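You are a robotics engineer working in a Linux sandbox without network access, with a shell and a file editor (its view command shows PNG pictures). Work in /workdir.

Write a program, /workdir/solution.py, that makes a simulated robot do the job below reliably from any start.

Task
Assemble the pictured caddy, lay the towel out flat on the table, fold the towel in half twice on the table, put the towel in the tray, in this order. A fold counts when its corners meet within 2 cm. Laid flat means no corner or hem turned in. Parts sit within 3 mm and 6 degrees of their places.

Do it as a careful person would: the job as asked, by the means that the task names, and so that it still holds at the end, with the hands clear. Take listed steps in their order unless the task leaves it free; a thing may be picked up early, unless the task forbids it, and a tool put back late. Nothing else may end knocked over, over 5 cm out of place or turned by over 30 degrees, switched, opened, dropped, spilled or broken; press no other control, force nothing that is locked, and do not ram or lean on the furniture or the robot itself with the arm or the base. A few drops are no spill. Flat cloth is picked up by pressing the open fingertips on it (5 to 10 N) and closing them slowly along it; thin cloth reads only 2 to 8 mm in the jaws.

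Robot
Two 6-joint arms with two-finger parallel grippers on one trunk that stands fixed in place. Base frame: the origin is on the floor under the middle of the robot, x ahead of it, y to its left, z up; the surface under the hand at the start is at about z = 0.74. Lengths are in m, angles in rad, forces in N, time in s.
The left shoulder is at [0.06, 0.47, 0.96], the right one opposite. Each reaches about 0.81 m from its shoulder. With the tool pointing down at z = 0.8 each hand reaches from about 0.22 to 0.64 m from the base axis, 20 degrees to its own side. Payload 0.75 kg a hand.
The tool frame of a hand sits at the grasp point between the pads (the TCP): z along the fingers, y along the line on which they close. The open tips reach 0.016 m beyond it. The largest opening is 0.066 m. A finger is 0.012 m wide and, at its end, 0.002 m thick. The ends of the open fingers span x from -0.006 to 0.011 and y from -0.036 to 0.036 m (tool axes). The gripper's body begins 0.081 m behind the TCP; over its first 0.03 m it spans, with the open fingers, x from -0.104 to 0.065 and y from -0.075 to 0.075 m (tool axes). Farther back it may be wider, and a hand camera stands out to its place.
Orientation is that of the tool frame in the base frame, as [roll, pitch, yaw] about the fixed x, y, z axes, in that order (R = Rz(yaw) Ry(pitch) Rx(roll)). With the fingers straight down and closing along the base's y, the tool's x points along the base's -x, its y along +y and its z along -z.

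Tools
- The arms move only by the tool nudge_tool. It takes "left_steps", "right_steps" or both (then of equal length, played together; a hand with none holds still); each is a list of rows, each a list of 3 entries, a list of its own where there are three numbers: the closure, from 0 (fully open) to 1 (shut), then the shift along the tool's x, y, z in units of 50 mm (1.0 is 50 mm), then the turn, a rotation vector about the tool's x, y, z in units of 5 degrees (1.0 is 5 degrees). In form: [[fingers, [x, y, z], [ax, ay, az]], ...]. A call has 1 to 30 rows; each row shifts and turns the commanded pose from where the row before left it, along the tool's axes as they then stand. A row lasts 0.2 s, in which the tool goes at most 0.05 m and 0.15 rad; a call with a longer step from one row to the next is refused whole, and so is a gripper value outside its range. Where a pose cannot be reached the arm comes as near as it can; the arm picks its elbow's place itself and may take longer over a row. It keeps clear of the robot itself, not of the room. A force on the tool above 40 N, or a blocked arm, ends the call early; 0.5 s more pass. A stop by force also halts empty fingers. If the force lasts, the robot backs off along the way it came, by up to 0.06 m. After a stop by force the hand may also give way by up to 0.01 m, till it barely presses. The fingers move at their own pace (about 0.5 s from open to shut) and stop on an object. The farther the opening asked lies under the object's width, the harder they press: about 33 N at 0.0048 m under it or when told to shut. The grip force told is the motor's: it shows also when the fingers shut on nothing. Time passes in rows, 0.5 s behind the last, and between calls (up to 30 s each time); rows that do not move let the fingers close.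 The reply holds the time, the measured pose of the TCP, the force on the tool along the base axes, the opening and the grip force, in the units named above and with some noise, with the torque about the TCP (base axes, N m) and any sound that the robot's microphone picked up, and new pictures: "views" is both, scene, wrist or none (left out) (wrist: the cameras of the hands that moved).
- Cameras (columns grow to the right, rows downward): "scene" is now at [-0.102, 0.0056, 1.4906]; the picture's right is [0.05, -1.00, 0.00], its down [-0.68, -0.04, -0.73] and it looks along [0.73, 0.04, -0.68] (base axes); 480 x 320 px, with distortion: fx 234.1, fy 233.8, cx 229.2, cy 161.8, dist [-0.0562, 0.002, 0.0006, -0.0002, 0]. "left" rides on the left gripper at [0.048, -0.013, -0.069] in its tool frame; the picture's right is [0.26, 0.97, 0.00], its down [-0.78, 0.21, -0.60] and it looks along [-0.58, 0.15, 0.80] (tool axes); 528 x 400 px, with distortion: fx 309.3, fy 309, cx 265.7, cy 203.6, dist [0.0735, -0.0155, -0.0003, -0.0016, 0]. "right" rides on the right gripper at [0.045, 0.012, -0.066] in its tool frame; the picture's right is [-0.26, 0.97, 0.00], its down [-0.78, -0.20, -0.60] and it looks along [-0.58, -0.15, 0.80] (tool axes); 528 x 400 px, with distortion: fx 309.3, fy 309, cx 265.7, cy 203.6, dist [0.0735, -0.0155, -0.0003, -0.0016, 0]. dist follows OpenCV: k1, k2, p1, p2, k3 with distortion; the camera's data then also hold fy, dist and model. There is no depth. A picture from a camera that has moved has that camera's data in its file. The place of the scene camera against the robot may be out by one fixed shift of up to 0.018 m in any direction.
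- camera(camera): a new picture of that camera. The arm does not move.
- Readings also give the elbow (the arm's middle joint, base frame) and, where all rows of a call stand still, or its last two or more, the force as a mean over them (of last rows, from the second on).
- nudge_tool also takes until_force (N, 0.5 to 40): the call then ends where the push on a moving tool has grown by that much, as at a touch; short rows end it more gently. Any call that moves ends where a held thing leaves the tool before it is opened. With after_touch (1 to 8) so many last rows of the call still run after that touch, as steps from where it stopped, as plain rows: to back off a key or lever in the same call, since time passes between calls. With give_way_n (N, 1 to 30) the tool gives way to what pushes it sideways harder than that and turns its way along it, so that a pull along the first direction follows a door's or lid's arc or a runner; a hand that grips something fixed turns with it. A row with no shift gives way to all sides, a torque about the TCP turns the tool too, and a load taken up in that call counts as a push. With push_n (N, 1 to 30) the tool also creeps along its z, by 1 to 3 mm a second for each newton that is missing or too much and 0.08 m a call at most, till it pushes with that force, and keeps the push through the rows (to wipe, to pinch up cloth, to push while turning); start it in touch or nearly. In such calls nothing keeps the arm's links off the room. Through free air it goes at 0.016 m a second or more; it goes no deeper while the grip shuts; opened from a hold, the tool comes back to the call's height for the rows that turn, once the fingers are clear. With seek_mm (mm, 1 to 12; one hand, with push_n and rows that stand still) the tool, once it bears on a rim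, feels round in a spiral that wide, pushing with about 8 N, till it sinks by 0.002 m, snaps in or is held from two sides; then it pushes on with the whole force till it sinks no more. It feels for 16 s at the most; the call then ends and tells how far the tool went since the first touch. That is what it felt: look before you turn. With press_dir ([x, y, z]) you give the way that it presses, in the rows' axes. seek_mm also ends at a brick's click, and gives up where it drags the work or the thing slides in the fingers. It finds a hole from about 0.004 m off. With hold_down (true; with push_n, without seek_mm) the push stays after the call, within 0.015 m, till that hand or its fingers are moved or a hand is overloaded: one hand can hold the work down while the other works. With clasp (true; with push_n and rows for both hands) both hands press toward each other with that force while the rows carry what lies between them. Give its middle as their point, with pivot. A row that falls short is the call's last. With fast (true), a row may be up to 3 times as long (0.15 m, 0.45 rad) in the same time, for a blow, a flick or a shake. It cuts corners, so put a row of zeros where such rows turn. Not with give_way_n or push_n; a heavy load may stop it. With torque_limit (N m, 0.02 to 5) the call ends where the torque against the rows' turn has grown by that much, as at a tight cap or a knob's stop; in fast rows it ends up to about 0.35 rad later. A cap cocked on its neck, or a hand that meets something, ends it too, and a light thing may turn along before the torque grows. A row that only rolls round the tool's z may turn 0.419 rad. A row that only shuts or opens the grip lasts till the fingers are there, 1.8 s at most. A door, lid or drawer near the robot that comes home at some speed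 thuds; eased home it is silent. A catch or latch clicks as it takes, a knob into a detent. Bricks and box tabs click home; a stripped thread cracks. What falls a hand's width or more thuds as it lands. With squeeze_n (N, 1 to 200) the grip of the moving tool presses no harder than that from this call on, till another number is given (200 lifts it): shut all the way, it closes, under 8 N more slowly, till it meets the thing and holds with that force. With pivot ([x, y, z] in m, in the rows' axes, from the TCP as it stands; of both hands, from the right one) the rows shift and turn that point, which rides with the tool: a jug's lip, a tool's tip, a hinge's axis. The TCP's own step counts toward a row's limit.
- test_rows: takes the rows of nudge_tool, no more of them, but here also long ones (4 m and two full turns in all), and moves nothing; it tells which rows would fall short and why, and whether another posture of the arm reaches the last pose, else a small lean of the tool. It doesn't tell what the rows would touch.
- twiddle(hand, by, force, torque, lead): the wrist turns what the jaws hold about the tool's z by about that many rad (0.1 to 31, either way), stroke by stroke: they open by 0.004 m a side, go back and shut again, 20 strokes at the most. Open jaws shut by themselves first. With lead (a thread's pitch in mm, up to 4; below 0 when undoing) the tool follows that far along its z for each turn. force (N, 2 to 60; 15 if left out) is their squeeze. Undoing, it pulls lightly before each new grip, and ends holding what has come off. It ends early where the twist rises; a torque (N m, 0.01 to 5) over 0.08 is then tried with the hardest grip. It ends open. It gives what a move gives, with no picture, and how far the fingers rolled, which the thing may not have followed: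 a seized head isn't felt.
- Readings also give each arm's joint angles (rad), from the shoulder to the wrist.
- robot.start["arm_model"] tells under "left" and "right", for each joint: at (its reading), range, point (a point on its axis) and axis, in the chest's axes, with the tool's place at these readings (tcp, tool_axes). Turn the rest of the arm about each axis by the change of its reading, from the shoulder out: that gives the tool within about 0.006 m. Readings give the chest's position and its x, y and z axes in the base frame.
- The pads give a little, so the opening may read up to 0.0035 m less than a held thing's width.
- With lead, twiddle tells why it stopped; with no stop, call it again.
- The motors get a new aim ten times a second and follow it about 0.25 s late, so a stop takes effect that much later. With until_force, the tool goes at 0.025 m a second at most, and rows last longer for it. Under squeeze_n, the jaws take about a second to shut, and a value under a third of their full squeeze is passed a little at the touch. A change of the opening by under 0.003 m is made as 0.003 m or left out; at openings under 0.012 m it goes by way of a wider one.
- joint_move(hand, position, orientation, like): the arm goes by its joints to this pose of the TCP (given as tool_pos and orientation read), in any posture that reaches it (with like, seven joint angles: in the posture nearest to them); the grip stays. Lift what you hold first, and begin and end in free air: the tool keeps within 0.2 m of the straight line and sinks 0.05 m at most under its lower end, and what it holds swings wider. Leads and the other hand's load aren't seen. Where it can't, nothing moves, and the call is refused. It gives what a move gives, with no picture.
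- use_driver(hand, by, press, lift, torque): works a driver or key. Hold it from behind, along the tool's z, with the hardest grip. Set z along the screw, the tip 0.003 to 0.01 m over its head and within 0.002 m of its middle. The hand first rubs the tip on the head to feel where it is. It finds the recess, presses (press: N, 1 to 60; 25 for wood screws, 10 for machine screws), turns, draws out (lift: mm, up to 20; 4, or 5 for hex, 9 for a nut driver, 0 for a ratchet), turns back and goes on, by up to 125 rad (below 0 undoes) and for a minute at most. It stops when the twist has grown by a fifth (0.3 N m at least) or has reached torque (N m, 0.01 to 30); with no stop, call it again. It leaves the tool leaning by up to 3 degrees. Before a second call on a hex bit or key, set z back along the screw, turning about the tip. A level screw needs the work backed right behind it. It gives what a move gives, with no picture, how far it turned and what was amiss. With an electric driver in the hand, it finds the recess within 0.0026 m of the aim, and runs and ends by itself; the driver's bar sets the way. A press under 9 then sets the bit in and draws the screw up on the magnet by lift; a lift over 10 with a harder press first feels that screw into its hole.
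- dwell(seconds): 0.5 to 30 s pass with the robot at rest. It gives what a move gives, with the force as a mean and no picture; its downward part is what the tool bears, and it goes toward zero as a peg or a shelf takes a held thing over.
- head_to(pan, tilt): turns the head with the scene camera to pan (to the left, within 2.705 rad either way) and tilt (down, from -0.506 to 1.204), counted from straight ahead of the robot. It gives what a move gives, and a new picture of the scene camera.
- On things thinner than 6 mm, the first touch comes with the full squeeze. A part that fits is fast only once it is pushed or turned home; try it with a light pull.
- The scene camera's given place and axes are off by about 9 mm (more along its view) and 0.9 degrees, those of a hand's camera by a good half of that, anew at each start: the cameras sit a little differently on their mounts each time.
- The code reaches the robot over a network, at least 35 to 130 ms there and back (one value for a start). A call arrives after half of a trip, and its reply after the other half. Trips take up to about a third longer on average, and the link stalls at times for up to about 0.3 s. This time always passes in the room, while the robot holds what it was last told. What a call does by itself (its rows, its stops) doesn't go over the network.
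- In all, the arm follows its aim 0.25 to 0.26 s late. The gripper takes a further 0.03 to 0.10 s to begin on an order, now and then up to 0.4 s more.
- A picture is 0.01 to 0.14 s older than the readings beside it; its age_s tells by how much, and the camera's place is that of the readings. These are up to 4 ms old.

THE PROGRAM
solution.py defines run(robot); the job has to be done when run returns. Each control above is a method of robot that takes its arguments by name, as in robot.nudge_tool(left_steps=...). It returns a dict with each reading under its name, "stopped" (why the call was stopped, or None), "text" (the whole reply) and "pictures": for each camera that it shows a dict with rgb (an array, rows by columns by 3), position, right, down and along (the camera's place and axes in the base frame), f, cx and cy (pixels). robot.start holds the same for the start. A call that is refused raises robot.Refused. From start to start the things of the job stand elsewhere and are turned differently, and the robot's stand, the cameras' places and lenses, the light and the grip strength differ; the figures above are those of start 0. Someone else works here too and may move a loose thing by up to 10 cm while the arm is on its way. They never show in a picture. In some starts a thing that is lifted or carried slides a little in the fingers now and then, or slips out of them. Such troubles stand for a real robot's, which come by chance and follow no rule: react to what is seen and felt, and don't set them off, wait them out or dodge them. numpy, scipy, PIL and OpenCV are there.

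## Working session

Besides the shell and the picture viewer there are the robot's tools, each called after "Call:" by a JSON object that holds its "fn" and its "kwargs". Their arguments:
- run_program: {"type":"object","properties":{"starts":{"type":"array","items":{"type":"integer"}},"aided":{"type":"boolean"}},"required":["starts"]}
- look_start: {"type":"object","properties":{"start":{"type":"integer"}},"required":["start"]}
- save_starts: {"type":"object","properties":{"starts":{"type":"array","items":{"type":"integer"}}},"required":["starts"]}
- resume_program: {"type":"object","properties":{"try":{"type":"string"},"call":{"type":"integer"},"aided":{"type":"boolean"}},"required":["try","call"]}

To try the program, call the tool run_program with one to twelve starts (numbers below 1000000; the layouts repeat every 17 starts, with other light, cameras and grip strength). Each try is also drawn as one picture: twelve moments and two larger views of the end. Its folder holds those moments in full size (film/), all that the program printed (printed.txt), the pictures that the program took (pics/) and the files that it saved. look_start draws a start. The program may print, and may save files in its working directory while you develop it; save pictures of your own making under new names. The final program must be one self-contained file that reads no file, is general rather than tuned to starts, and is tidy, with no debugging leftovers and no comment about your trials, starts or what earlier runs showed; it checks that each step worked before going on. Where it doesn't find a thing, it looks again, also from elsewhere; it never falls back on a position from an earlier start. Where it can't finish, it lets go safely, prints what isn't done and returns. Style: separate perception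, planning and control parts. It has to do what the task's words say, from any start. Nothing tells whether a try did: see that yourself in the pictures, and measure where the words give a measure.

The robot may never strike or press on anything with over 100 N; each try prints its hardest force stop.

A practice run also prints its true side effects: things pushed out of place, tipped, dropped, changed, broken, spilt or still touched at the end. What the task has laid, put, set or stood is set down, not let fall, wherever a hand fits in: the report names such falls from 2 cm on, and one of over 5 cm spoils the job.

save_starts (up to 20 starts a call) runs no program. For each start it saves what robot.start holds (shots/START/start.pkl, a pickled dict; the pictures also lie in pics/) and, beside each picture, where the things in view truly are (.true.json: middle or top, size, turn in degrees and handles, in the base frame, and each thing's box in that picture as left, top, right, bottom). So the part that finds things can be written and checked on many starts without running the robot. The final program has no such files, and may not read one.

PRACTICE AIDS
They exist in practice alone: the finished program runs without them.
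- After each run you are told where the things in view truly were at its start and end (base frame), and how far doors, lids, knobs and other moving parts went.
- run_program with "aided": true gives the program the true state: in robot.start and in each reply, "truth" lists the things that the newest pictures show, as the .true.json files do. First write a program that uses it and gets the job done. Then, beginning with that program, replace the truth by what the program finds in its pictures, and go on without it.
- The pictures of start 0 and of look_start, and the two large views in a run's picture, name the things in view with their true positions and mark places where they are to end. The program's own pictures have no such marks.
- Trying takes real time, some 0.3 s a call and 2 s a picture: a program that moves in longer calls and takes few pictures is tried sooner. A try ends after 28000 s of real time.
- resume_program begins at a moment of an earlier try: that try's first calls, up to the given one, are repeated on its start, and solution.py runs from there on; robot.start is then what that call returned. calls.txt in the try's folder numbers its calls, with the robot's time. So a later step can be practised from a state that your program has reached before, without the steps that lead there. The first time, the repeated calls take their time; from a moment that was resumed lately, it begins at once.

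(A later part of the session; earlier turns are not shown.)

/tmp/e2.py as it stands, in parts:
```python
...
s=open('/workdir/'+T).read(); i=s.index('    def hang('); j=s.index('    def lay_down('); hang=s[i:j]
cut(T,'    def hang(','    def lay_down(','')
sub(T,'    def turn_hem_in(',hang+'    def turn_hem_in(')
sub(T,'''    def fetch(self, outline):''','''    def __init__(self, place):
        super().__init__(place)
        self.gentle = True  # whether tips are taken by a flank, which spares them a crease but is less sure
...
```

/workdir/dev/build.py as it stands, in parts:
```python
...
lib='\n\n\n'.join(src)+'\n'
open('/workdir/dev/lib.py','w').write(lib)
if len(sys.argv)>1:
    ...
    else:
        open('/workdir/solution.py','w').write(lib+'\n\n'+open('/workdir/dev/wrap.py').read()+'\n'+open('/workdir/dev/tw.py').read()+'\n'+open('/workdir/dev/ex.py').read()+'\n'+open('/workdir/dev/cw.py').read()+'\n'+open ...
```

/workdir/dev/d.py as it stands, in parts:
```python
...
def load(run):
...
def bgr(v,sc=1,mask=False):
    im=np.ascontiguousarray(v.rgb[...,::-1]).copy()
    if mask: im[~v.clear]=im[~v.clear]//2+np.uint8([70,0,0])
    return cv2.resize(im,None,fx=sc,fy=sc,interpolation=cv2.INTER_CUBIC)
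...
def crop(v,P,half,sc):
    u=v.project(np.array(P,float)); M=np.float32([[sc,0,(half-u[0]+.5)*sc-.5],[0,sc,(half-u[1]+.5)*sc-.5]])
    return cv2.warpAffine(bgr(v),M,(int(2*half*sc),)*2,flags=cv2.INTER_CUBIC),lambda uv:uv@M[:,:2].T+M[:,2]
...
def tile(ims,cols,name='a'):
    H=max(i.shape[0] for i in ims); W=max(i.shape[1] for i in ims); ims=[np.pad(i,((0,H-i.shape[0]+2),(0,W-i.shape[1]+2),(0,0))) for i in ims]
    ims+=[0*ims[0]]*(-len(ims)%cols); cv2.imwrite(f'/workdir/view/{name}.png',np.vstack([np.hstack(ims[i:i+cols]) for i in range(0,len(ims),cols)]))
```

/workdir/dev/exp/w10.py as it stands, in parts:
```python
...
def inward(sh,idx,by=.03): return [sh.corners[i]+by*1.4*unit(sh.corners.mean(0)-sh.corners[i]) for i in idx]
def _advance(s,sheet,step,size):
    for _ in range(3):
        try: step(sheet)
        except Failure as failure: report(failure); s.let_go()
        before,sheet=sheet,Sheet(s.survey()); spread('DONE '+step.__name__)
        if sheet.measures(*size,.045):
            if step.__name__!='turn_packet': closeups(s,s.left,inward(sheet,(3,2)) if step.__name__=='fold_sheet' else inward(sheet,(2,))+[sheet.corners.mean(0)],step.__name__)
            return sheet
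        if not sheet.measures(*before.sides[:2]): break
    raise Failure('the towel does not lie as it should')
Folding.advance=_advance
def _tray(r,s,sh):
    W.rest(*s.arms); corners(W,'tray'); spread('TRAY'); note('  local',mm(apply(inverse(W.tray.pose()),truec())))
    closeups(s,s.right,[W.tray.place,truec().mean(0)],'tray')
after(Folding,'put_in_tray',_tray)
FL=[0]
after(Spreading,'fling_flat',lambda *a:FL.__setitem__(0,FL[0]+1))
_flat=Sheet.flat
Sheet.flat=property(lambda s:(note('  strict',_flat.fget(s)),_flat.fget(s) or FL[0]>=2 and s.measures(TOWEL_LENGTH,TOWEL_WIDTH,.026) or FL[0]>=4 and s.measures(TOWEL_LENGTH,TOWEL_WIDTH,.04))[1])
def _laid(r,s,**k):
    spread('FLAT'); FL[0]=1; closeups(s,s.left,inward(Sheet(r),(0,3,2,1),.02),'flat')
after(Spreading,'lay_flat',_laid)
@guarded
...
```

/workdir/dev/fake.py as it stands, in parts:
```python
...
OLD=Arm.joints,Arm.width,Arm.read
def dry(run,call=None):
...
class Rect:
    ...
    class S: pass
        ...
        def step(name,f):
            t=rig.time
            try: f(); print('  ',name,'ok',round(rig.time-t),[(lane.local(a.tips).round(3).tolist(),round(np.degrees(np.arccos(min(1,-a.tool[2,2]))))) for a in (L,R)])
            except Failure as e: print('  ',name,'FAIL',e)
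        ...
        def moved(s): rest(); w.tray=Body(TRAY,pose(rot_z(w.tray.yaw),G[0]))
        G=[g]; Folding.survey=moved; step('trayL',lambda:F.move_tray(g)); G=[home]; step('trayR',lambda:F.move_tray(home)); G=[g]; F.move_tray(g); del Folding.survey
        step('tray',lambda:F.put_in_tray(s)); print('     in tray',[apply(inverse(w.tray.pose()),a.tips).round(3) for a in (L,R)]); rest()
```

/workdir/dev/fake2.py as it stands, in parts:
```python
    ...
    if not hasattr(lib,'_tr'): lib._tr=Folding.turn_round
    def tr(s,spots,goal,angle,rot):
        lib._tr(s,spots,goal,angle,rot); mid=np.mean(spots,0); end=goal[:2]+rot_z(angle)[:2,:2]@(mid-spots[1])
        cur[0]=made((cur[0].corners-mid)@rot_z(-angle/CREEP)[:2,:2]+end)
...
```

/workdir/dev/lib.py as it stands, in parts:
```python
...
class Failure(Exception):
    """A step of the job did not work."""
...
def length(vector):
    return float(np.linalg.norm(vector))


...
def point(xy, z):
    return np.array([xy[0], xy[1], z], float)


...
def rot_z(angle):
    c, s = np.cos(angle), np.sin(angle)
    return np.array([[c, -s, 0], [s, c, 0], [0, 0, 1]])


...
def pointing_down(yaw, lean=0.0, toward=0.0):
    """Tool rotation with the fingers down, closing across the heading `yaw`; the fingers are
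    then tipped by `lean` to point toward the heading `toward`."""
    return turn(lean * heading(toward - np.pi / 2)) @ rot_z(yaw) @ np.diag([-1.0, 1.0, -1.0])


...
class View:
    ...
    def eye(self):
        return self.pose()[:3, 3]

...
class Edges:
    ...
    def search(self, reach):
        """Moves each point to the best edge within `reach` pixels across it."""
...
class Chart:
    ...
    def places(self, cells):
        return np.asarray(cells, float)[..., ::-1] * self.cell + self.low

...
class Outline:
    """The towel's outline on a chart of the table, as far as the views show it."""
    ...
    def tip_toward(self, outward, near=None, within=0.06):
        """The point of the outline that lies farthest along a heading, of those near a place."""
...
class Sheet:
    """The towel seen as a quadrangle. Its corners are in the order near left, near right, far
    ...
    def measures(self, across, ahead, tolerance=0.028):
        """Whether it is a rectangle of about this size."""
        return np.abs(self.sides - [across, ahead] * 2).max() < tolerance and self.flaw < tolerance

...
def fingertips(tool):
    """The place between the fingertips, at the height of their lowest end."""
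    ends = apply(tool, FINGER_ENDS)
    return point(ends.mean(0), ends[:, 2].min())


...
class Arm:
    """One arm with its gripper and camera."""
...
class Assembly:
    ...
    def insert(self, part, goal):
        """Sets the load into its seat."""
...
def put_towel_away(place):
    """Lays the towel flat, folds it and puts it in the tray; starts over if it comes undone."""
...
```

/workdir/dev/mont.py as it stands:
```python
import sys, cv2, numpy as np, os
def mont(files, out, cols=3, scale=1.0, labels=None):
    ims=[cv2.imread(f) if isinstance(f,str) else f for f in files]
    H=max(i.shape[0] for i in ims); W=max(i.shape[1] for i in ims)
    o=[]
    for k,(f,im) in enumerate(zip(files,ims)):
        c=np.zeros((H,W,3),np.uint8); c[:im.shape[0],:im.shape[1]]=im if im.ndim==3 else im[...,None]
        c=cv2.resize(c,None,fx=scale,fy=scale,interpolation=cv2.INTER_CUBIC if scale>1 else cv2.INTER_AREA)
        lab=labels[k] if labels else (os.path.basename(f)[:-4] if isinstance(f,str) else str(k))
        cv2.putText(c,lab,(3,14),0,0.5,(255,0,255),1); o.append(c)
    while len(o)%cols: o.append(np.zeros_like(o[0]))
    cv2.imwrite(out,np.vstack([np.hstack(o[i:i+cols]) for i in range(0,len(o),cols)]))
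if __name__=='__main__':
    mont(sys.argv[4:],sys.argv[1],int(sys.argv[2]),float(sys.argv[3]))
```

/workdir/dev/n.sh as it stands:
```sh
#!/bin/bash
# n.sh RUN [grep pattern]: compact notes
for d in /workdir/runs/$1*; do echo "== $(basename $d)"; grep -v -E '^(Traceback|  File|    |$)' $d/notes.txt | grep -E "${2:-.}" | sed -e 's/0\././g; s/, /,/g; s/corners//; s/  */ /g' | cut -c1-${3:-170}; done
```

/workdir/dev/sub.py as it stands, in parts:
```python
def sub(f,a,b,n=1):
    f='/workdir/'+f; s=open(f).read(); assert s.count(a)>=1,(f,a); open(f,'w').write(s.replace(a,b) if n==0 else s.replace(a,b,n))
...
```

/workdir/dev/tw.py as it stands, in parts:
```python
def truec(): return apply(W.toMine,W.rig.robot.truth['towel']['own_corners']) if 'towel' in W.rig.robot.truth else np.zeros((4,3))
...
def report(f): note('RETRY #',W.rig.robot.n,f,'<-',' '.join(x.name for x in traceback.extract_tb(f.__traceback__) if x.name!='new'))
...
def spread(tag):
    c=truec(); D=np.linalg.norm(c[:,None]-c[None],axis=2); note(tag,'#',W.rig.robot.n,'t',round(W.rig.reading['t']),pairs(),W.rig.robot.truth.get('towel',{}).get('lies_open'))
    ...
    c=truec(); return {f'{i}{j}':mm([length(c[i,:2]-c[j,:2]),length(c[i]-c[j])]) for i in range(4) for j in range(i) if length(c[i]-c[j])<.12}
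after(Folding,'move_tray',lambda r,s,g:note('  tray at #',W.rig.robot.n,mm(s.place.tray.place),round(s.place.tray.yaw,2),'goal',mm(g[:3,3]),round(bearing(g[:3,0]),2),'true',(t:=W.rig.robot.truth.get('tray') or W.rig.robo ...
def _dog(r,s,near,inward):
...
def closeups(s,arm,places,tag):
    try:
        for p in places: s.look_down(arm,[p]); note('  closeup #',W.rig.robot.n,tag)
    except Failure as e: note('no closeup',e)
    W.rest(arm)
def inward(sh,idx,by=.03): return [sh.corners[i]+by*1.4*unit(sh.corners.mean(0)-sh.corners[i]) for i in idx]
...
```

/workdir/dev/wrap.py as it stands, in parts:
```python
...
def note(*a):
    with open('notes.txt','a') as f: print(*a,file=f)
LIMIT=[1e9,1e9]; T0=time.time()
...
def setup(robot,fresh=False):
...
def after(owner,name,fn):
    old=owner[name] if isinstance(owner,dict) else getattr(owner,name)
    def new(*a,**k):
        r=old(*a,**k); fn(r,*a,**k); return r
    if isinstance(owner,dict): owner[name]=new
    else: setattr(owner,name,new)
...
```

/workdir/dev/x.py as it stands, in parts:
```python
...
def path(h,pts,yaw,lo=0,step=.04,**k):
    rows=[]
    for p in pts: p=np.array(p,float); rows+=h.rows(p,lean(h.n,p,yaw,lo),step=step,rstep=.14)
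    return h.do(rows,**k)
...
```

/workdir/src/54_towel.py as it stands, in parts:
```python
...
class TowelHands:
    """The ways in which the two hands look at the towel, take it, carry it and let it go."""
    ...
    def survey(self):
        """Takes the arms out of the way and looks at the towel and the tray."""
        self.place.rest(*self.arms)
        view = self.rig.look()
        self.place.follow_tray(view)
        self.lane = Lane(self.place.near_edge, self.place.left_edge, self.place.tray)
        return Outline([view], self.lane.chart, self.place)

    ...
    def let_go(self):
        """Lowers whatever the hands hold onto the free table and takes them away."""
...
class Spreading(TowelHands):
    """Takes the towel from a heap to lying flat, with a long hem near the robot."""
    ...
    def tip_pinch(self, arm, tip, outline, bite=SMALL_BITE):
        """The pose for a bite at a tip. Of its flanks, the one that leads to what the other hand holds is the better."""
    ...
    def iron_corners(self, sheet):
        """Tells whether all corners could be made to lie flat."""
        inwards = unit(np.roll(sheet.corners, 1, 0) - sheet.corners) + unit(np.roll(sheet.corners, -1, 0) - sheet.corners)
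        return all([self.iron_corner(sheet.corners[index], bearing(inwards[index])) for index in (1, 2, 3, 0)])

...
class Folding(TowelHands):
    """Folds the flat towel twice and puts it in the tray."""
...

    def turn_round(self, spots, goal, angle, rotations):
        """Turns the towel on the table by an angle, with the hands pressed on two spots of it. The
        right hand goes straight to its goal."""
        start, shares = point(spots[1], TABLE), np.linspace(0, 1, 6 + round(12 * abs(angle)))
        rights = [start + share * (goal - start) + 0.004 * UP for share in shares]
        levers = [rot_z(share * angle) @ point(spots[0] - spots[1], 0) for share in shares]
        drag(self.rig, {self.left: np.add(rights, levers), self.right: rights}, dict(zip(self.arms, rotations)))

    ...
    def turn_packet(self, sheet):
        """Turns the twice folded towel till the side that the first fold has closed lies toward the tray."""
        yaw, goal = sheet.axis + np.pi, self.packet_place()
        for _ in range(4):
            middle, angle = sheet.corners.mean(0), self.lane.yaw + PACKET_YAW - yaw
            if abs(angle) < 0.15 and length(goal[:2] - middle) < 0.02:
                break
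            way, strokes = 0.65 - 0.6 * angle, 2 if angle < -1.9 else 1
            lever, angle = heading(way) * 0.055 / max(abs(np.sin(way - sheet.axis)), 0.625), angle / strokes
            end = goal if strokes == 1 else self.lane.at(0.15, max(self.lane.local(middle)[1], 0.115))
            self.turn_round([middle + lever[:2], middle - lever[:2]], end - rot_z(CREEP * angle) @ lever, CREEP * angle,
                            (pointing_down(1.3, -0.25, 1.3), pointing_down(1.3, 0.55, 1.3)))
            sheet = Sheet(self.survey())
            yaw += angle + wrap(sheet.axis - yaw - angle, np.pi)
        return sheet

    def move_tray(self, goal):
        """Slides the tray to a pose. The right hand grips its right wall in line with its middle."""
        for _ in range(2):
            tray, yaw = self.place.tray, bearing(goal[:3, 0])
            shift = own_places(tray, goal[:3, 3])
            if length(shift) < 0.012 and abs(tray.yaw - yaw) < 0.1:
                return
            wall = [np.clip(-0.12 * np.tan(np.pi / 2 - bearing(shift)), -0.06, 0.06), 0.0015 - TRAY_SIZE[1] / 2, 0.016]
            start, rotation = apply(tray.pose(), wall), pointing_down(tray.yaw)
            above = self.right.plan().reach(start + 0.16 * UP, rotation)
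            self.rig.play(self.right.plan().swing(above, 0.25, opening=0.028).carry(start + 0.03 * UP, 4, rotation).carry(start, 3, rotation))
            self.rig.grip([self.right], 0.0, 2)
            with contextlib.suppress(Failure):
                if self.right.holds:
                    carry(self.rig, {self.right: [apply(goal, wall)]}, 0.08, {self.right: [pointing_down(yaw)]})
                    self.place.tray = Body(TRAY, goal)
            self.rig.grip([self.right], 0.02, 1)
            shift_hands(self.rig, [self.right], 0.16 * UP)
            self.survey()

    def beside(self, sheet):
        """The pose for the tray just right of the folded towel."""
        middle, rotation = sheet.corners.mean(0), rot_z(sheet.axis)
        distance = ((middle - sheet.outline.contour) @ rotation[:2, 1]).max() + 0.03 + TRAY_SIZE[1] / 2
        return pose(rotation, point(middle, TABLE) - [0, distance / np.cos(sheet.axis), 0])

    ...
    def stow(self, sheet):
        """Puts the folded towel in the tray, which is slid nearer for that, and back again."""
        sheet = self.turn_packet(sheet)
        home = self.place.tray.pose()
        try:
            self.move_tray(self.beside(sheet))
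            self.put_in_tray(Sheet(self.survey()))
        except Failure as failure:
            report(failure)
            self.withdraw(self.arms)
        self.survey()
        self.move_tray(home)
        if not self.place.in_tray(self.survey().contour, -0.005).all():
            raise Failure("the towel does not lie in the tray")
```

View /workdir/runs/061_start3/film.png

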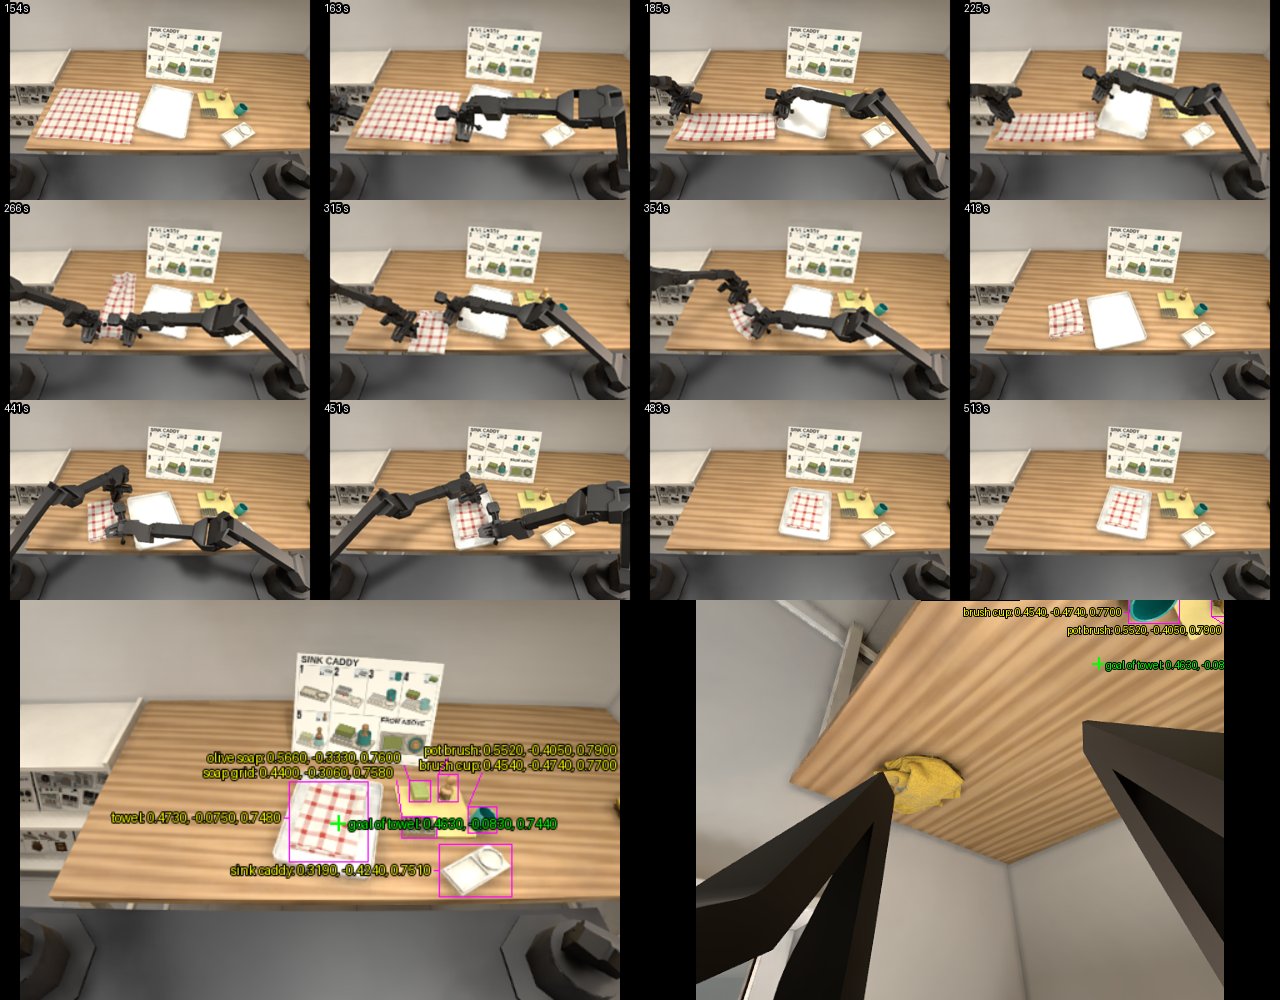

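```bash
cd /workdir; dev/n.sh 061 . 230
```

```text
== 061_start3
began 09:27:47
survey # 1 t 154 [[596,63,1],[273,91,1],[299,561,1],[632,535,1]] open .98 top .752
 sheet [467,321,471,335] yaw -4 flaw 9 blunt [4,5,5,5] ang [91,89,93,95] area 1.0
 hem 464 wav 7 [91,89] True area 1.0
 pinch # 11 l [30,-6] at [308,541] ax -3 lean 15 w .0018 c 2 [-9,14,-5] []
 pinch # 12 r [30,-6] at [282,104] ax 177 lean 12 w .0024 c 1 [1,-8,-2] []
 far # 15 [[444,550],[437,80]] guess [[444,559],[447,90]] true [[437,77],[366,93],[347,556],[441,548]]
 before wipe # 17 t 185 [[445,75,1],[427,85,7],[423,550,2],[441,547,1]] open .5 top .763
 tips [[432,534,7],[426,91,10]]
survey # 23 t 198 [[444,75,1],[452,85,16],[436,552,2],[441,548,1]] open .51 top .758
 sheet [476,165,460,160] yaw 2 flaw 15 blunt [6,2,8,3] ang [81,94,117,105] area .5
DONE fold_sheet # 23 t 198 {'10': [13,20],'32': [6,6]} .51
MOVE drag -99
survey # 35 t 252 [[297,108,1],[305,100,15],[771,106,3],[767,105,1]] open .45 top .771
 sheet [162,464,152,442] yaw 2 flaw 28 blunt [5,4,3,8] ang [100,101,101,64] area .47
DONE turn_strip # 35 t 252 {'10': [11,18],'32': [4,5]} .45
 strip [[56,163],[49,1],[512,0],[498,151]]
 pinch # 44 l [32,-6] at [316,249] ax 176 lean 6 w .0024 c 0 [-21,-137,-6] []
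 pinch # 45 r [32,-6] at [308,138] ax 176 lean 32 w .0028 c 0 [-7,-26,-2] [[-4,-37,10]]
 left_out # 46 False
 left_out # 47 False
 far # 50 [[456,273],[453,118]] guess [[451,264],[452,110]] true [[365,112],[381,101],[457,115],[454,115]]
 before wipe # 52 t 285 [[420,124,20],[433,110,21],[464,115,3],[461,115,1]] open .26 top .776
 tips [[432,256,13],[430,146,15]]
survey # 58 t 298 [[447,119,9],[459,109,4],[464,114,3],[461,114,1]] open .26 top .757
 sheet [170,211,171,217] yaw -1 flaw 7 blunt [2,1,7,5] ang [87,95,92,91] area .23
DONE fold_strip # 58 t 298 {'10': [16,16],'20': [18,19],'21': [7,7],'30': [15,17],'31': [5,6],'32': [3,4]} .26
MOVE drag -90
survey # 70 t 333 [[332,113,10],[324,102,4],[330,99,3],[330,102,1]] open .26 top .757
 sheet [240,169,234,165] yaw 6 flaw 5 blunt [5,6,5,6] ang [89,88,90,82] area .26
MOVE drag -89
survey # 82 t 366 [[299,204,7],[291,197,1],[291,188,3],[295,189,1]] open .24 top .782
 sheet [169,189,168,245] yaw 42 flaw 17 blunt [7,5,5,4] ang [94,90,90,93] area .24
MOVE drag -30
survey # 94 t 398 [[311,291,9],[301,292,1],[296,285,3],[299,284,1]] open .24 top .775
 sheet [174,237,167,210] yaw 16 flaw 9 blunt [6,4,4,5] ang [102,89,92,88] area .24
DONE turn_packet # 94 t 398 {'10': [10,13],'20': [16,17],'21': [9,9],'30': [14,16],'31': [8,8],'32': [3,4]} .24
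 packet [[294,293],[328,122],[554,190],[496,347]] .27
TRAY MOVED [ .418 -.0163 .74 ] [ .4804 -.0848 .74 ]
survey # 101 t 418 [[311,291,9],[301,292,1],[296,285,3],[299,284,1]] open .24 top .775
 tray at # 101 [418,-16,740] .27 goal [418,-16,740] .27 true ([414,-16,754],-77.0)
survey # 102 t 418 [[311,291,9],[301,292,1],[296,285,3],[299,284,1]] open .24 top .775
 sheet [173,239,168,209] yaw 15 flaw 9 blunt [6,4,4,5] ang [97,91,91,88] area .25
 pinch # 113 l [40,-6] at [524,193] ax 107 lean 6 w .0032 c 0 [-225,81,-6] []
 pinch # 114 r [40,-6] at [342,139] ax 115 lean 35 w .0035 c 3 [-56,130,-6] []
 left_out # 115 False
 left_out # 116 False
 drag # 118 t 444 [[298,220,6],[286,216,3],[282,213,3],[285,212,1]] open .21 top .813
 drag # 120 t 448 [[284,100,15],[275,94,11],[272,93,9],[276,93,5]] open .21 top .795
 drag # 122 t 451 [[302,52,12],[292,50,8],[289,49,6],[292,51,5]] open .23 top .78
 before wipe # 123 t 451 [[302,52,12],[292,50,8],[289,49,6],[292,51,5]] open .23 top .78
 tips [[517,-42,21],[335,-91,16]]
tray # 129 t 464 [[302,52,12],[292,50,8],[289,49,6],[292,51,5]] open .25 top .777
TRAY # 129 t 464 {'10': [10,11],'20': [13,15],'21': [3,4],'30': [10,12],'31': [1,3],'32': [4,4]} .25
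 local [[-93,97,12],[-103,97,8],[-106,97,6],[-103,98,5]]
survey # 130 t 464 [[302,52,12],[292,50,8],[289,49,6],[292,51,5]] open .25 top .777
TRAY MOVED [ .4653 -.0839 .74 ] [ .418 -.0163 .74 ]
survey # 138 t 483 [[377,23,12],[367,24,8],[364,25,6],[368,25,5]] open .25 top .777
TRAY MOVED [ .475 -.0793 .74 ] [ .4653 -.0839 .74 ]
survey # 145 t 500 [[392,32,12],[382,34,8],[379,35,7],[383,35,5]] open .25 top .777
 tray at # 145 [475,-79,740] -.23 goal [480,-85,740] -.28 true ([465,-77,754],-103.0)
survey # 146 t 500 [[392,32,12],[382,34,8],[379,35,7],[383,35,5]] open .25 top .777
END # 146 t 500 {'10': [10,11],'20': [13,14],'21': [3,3],'30': [9,12],'31': [1,3],'32': [4,4]} .25
 closeup # 147 tray
wall 1113 cpu 35
```

```bash
cd /workdir; python3 - <<'E'
import sys; sys.path.insert(0,'dev')
from d import *
rig,V,T=load('061_start3'); ims=[]
for v in V['scene']:
    if v.call in (23,35,58,70,82,94,129,146):
        c=np.array(v.truth['towel']['centre']); ims.append(crop(v,c,52 if v.call>40 else 80,3 if v.call>40 else 1.95)[0])
v=V['right'][-1]; ims.append(bgr(v,.78))
for v in V['left']+V['right']:
    if v.call in (115,116): ims.append(bgr(v,.78))
tile(ims,4)
E
```

```text
(no output)
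```

View /workdir/view/a.png

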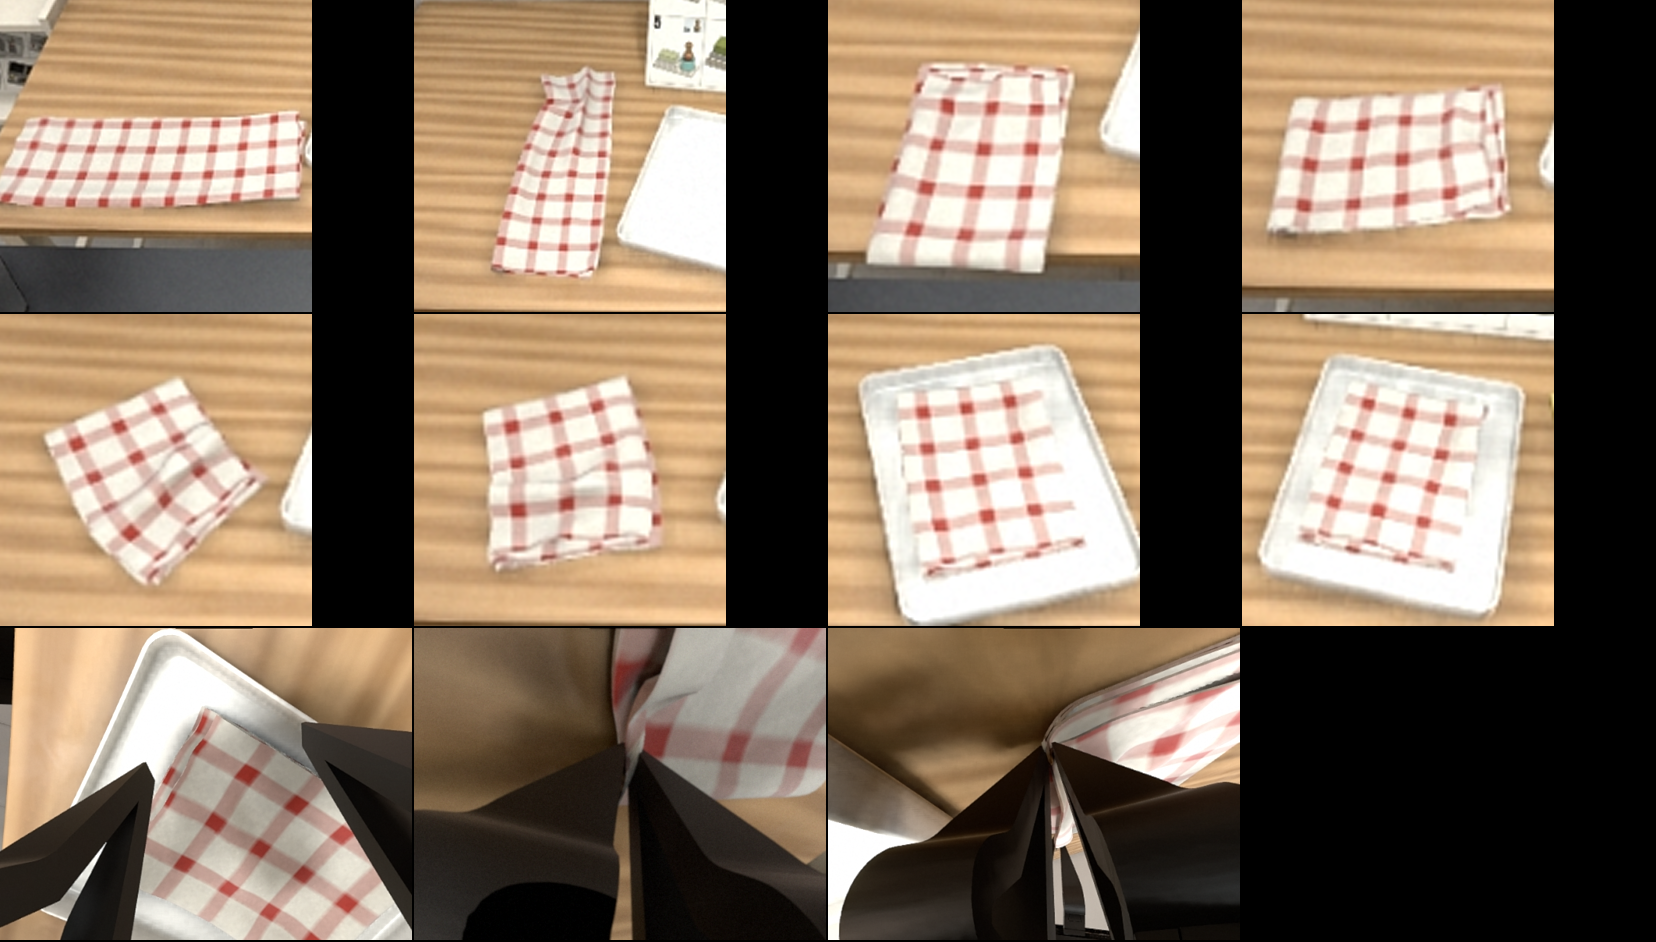

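```bash
cd /workdir; cat > /tmp/e8.py <<'E'
import sys; sys.path.insert(0,'/workdir/dev')
from sub import *
T='src/54_towel.py'
sub(T,'''    def turn_round(self, spots, goal, angle, rotations):
        """Turns the towel on the table by an angle, with the hands pressed on two spots of it. The
        right hand goes straight to its goal."""''','''    def turn_round(self, spots, goal, angle, rotations, parting=0.0):
        """Turns the towel on the table by an angle, with the hands pressed on two spots of it. The
        right hand goes straight to its goal; the left one keeps the cloth taut by parting from it."""''')
sub(T,"levers = [rot_z(share * angle) @ point(spots[0] - spots[1], 0) for share in shares]","levers = [(1 + share * parting) * rot_z(share * angle) @ point(spots[0] - spots[1], 0) for share in shares]")
sub(T,"pointing_down(1.3, 0.55, 1.3)))","pointing_down(1.3, 0.55, 1.3)), 0.06)")
sub(T,"if length(shift) < 0.012 and abs(tray.yaw - yaw) < 0.1:","if length(shift) < tolerance and abs(tray.yaw - yaw) < 10 * tolerance:")
sub(T,"def move_tray(self, goal):","def move_tray(self, goal, tolerance):")
sub(T,"self.move_tray(self.beside(sheet))","self.move_tray(self.beside(sheet), 0.012)")
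sub(T,"self.move_tray(home)","self.move_tray(home, 0.025)")
sub('dev/tw.py',"after(Folding,'move_tray',lambda r,s,g:","after(Folding,'move_tray',lambda r,s,g,tol:")
sub('dev/fake2.py',"F.move_tray(g)","F.move_tray(g,.012)"); sub('dev/fake2.py',"F.move_tray(home)","F.move_tray(home,.025)"); sub('dev/fake2.py',"def tr(s,spots,goal,angle,rot):\n        lib._tr(s,spots,goal,angle,rot)","def tr(s,spots,goal,angle,*rot):\n        lib._tr(s,spots,goal,angle,*rot)")
open('/workdir/dev/exp/w11.py','w').write('''def _advance(s,sheet,step,size):
    for _ in range(3):
        try: step(sheet)
        except Failure as failure: report(failure); s.let_go()
        before,sheet=sheet,Sheet(s.survey()); spread('DONE '+step.__name__)
        if sheet.measures(*size,.045):
            closeups(s,s.left,inward(sheet,(2,3) if step.__name__=='fold_sheet' else (2,),.02),step.__name__)
            return sheet
        if not sheet.measures(*before.sides[:2]): break
    raise Failure('the towel does not lie as it should')
Folding.advance=_advance
after(Spreading,'lay_flat',lambda r,s,**k:spread('FLAT'))
after(Spreading,'take_tip',lambda r,s,*a:note('  gentle',s.gentle))
FLIPS=1
@guarded
def run(robot):
    rig,w=setup(robot); note('began',time.strftime('%H:%M:%S')); LIMIT[1]=3100
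    for _ in range(5):
        try: put_towel_away(w); spread('END'); closeups(Folding(w),rig.right,[truec().mean(0)],'tray')
        except Failure as e: report(e)
        except (ValueError,IndexError,cv2.error) as e: note('BUG',traceback.format_exc()); Folding(w).let_go()
''')
E
python3 /tmp/e8.py; python3 dev/build.py w11; python3 -c "import solution"; python3 - <<'E'
# dry run of the new spreading code on logged close-ups: ironing with real pictures
import sys; sys.path.insert(0,'/workdir/dev')
from fake import *
import re
for run in ('054_start10','054_start8'):
    Arm.joints,Arm.width,Arm.read=OLD; _,V,T=load(run); ns=[int(m[1]) for l in open(f'/workdir/runs/{run}/notes.txt') if (m:=re.search(r'closeup # (\d+) flat',l))]
    rig,w=dry(run); S=Spreading(w); sv=max([v for v in V['scene'] if v.call<=ns[0]],key=lambda v:v.call); o=Outline([sv],S.lane.chart,w); sh=Sheet(o); print(sh.flat)
    views=[max([v for v in V['left'] if v.call<=n],key=lambda v:v.call) for n in ns[:4]]
    ld=TowelHands.look_down
    def look(s,arm,places):
        ld(s,arm,places); return [min(views,key=lambda v:length(v.eye()[:2]-places[0]))]
    S.look_down=lambda a,p:look(S,a,p); de=Outline.dog_ear
    def dog(s,n,i):
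        r=de(s,n,i); print(r); return r[0],r[1]+.01
    Outline.dog_ear=dog; print(S.iron_corners(sh),rig.time); Outline.dog_ear=de
    for g in (True,False):
        S.gentle=g; t=o.tip_toward(2.4); print(fingertips(S.tip_pinch(rig.left,t,o)))
E
```

```text
False
(array([0.337, 0.021]), np.float64(0.0032359409515995623))
(array([0.337, 0.022]), np.float64(0.0023520155798492574))
(array([0.651, 0.01 ]), np.float64(0.0015663996951010694))
(array([0.652, 0.01 ]), np.float64(0.001539319185066013))
(array([0.681, 0.478]), np.float64(-0.00022116089945588884))
(array([0.681, 0.478]), np.float64(0.0001380782016658037))
(array([0.35 , 0.488]), np.float64(0.003614408471565013))
(array([0.35 , 0.488]), np.float64(0.004082977880587359))
False 60.79999999999999
[0.395 0.483 0.741]
[0.363 0.48  0.741]
False
(array([0.284, 0.045]), np.float64(-0.0008717518004155852))
(array([0.284, 0.045]), np.float64(-0.000670181009423128))
(array([0.601, 0.014]), np.float64(0.004352589546309))
(array([0.601, 0.015]), np.float64(0.00413873741577898))
(array([0.641, 0.49 ]), np.float64(0.0006186427483710276))
(array([0.641, 0.491]), np.float64(0.0007208838668383894))
(array([0.305, 0.508]), np.float64(0.004067986301839832))
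(array([0.305, 0.508]), np.float64(0.0038463506164381858))
False 59.99999999999999
[0.35  0.499 0.741]
[0.319 0.5   0.741]
```

```bash
cd /workdir; ls; wc -l src/*; cat dev/exp/w11.py
```

```text
dev
pics
runs
shots
solution.py
src
start0
view
    30 src/00_head.py
   170 src/10_geometry.py
   419 src/20_fit.py
   146 src/22_things.py
   144 src/23_parts.py
   268 src/24_cloth.py
   176 src/30_planning.py
    22 src/32_lane.py
   148 src/34_grasps.py
   253 src/40_control.py
   142 src/42_cloth.py
    94 src/50_task.py
   267 src/52_caddy.py
   592 src/54_towel.py
    27 src/60_run.py
  2898 total
def _advance(s,sheet,step,size):
    for _ in range(3):
        try: step(sheet)
        except Failure as failure: report(failure); s.let_go()
        before,sheet=sheet,Sheet(s.survey()); spread('DONE '+step.__name__)
        if sheet.measures(*size,.045):
            closeups(s,s.left,inward(sheet,(2,3) if step.__name__=='fold_sheet' else (2,),.02),step.__name__)
            return sheet
        if not sheet.measures(*before.sides[:2]): break
    raise Failure('the towel does not lie as it should')
Folding.advance=_advance
after(Spreading,'lay_flat',lambda r,s,**k:spread('FLAT'))
after(Spreading,'take_tip',lambda r,s,*a:note('  gentle',s.gentle))
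FLIPS=1
@guarded
def run(robot):
    rig,w=setup(robot); note('began',time.strftime('%H:%M:%S')); LIMIT[1]=3100
    for _ in range(5):
        try: put_towel_away(w); spread('END'); closeups(Folding(w),rig.right,[truec().mean(0)],'tray')
        except Failure as e: report(e)
        except (ValueError,IndexError,cv2.error) as e: note('BUG',traceback.format_exc()); Folding(w).let_go()
```

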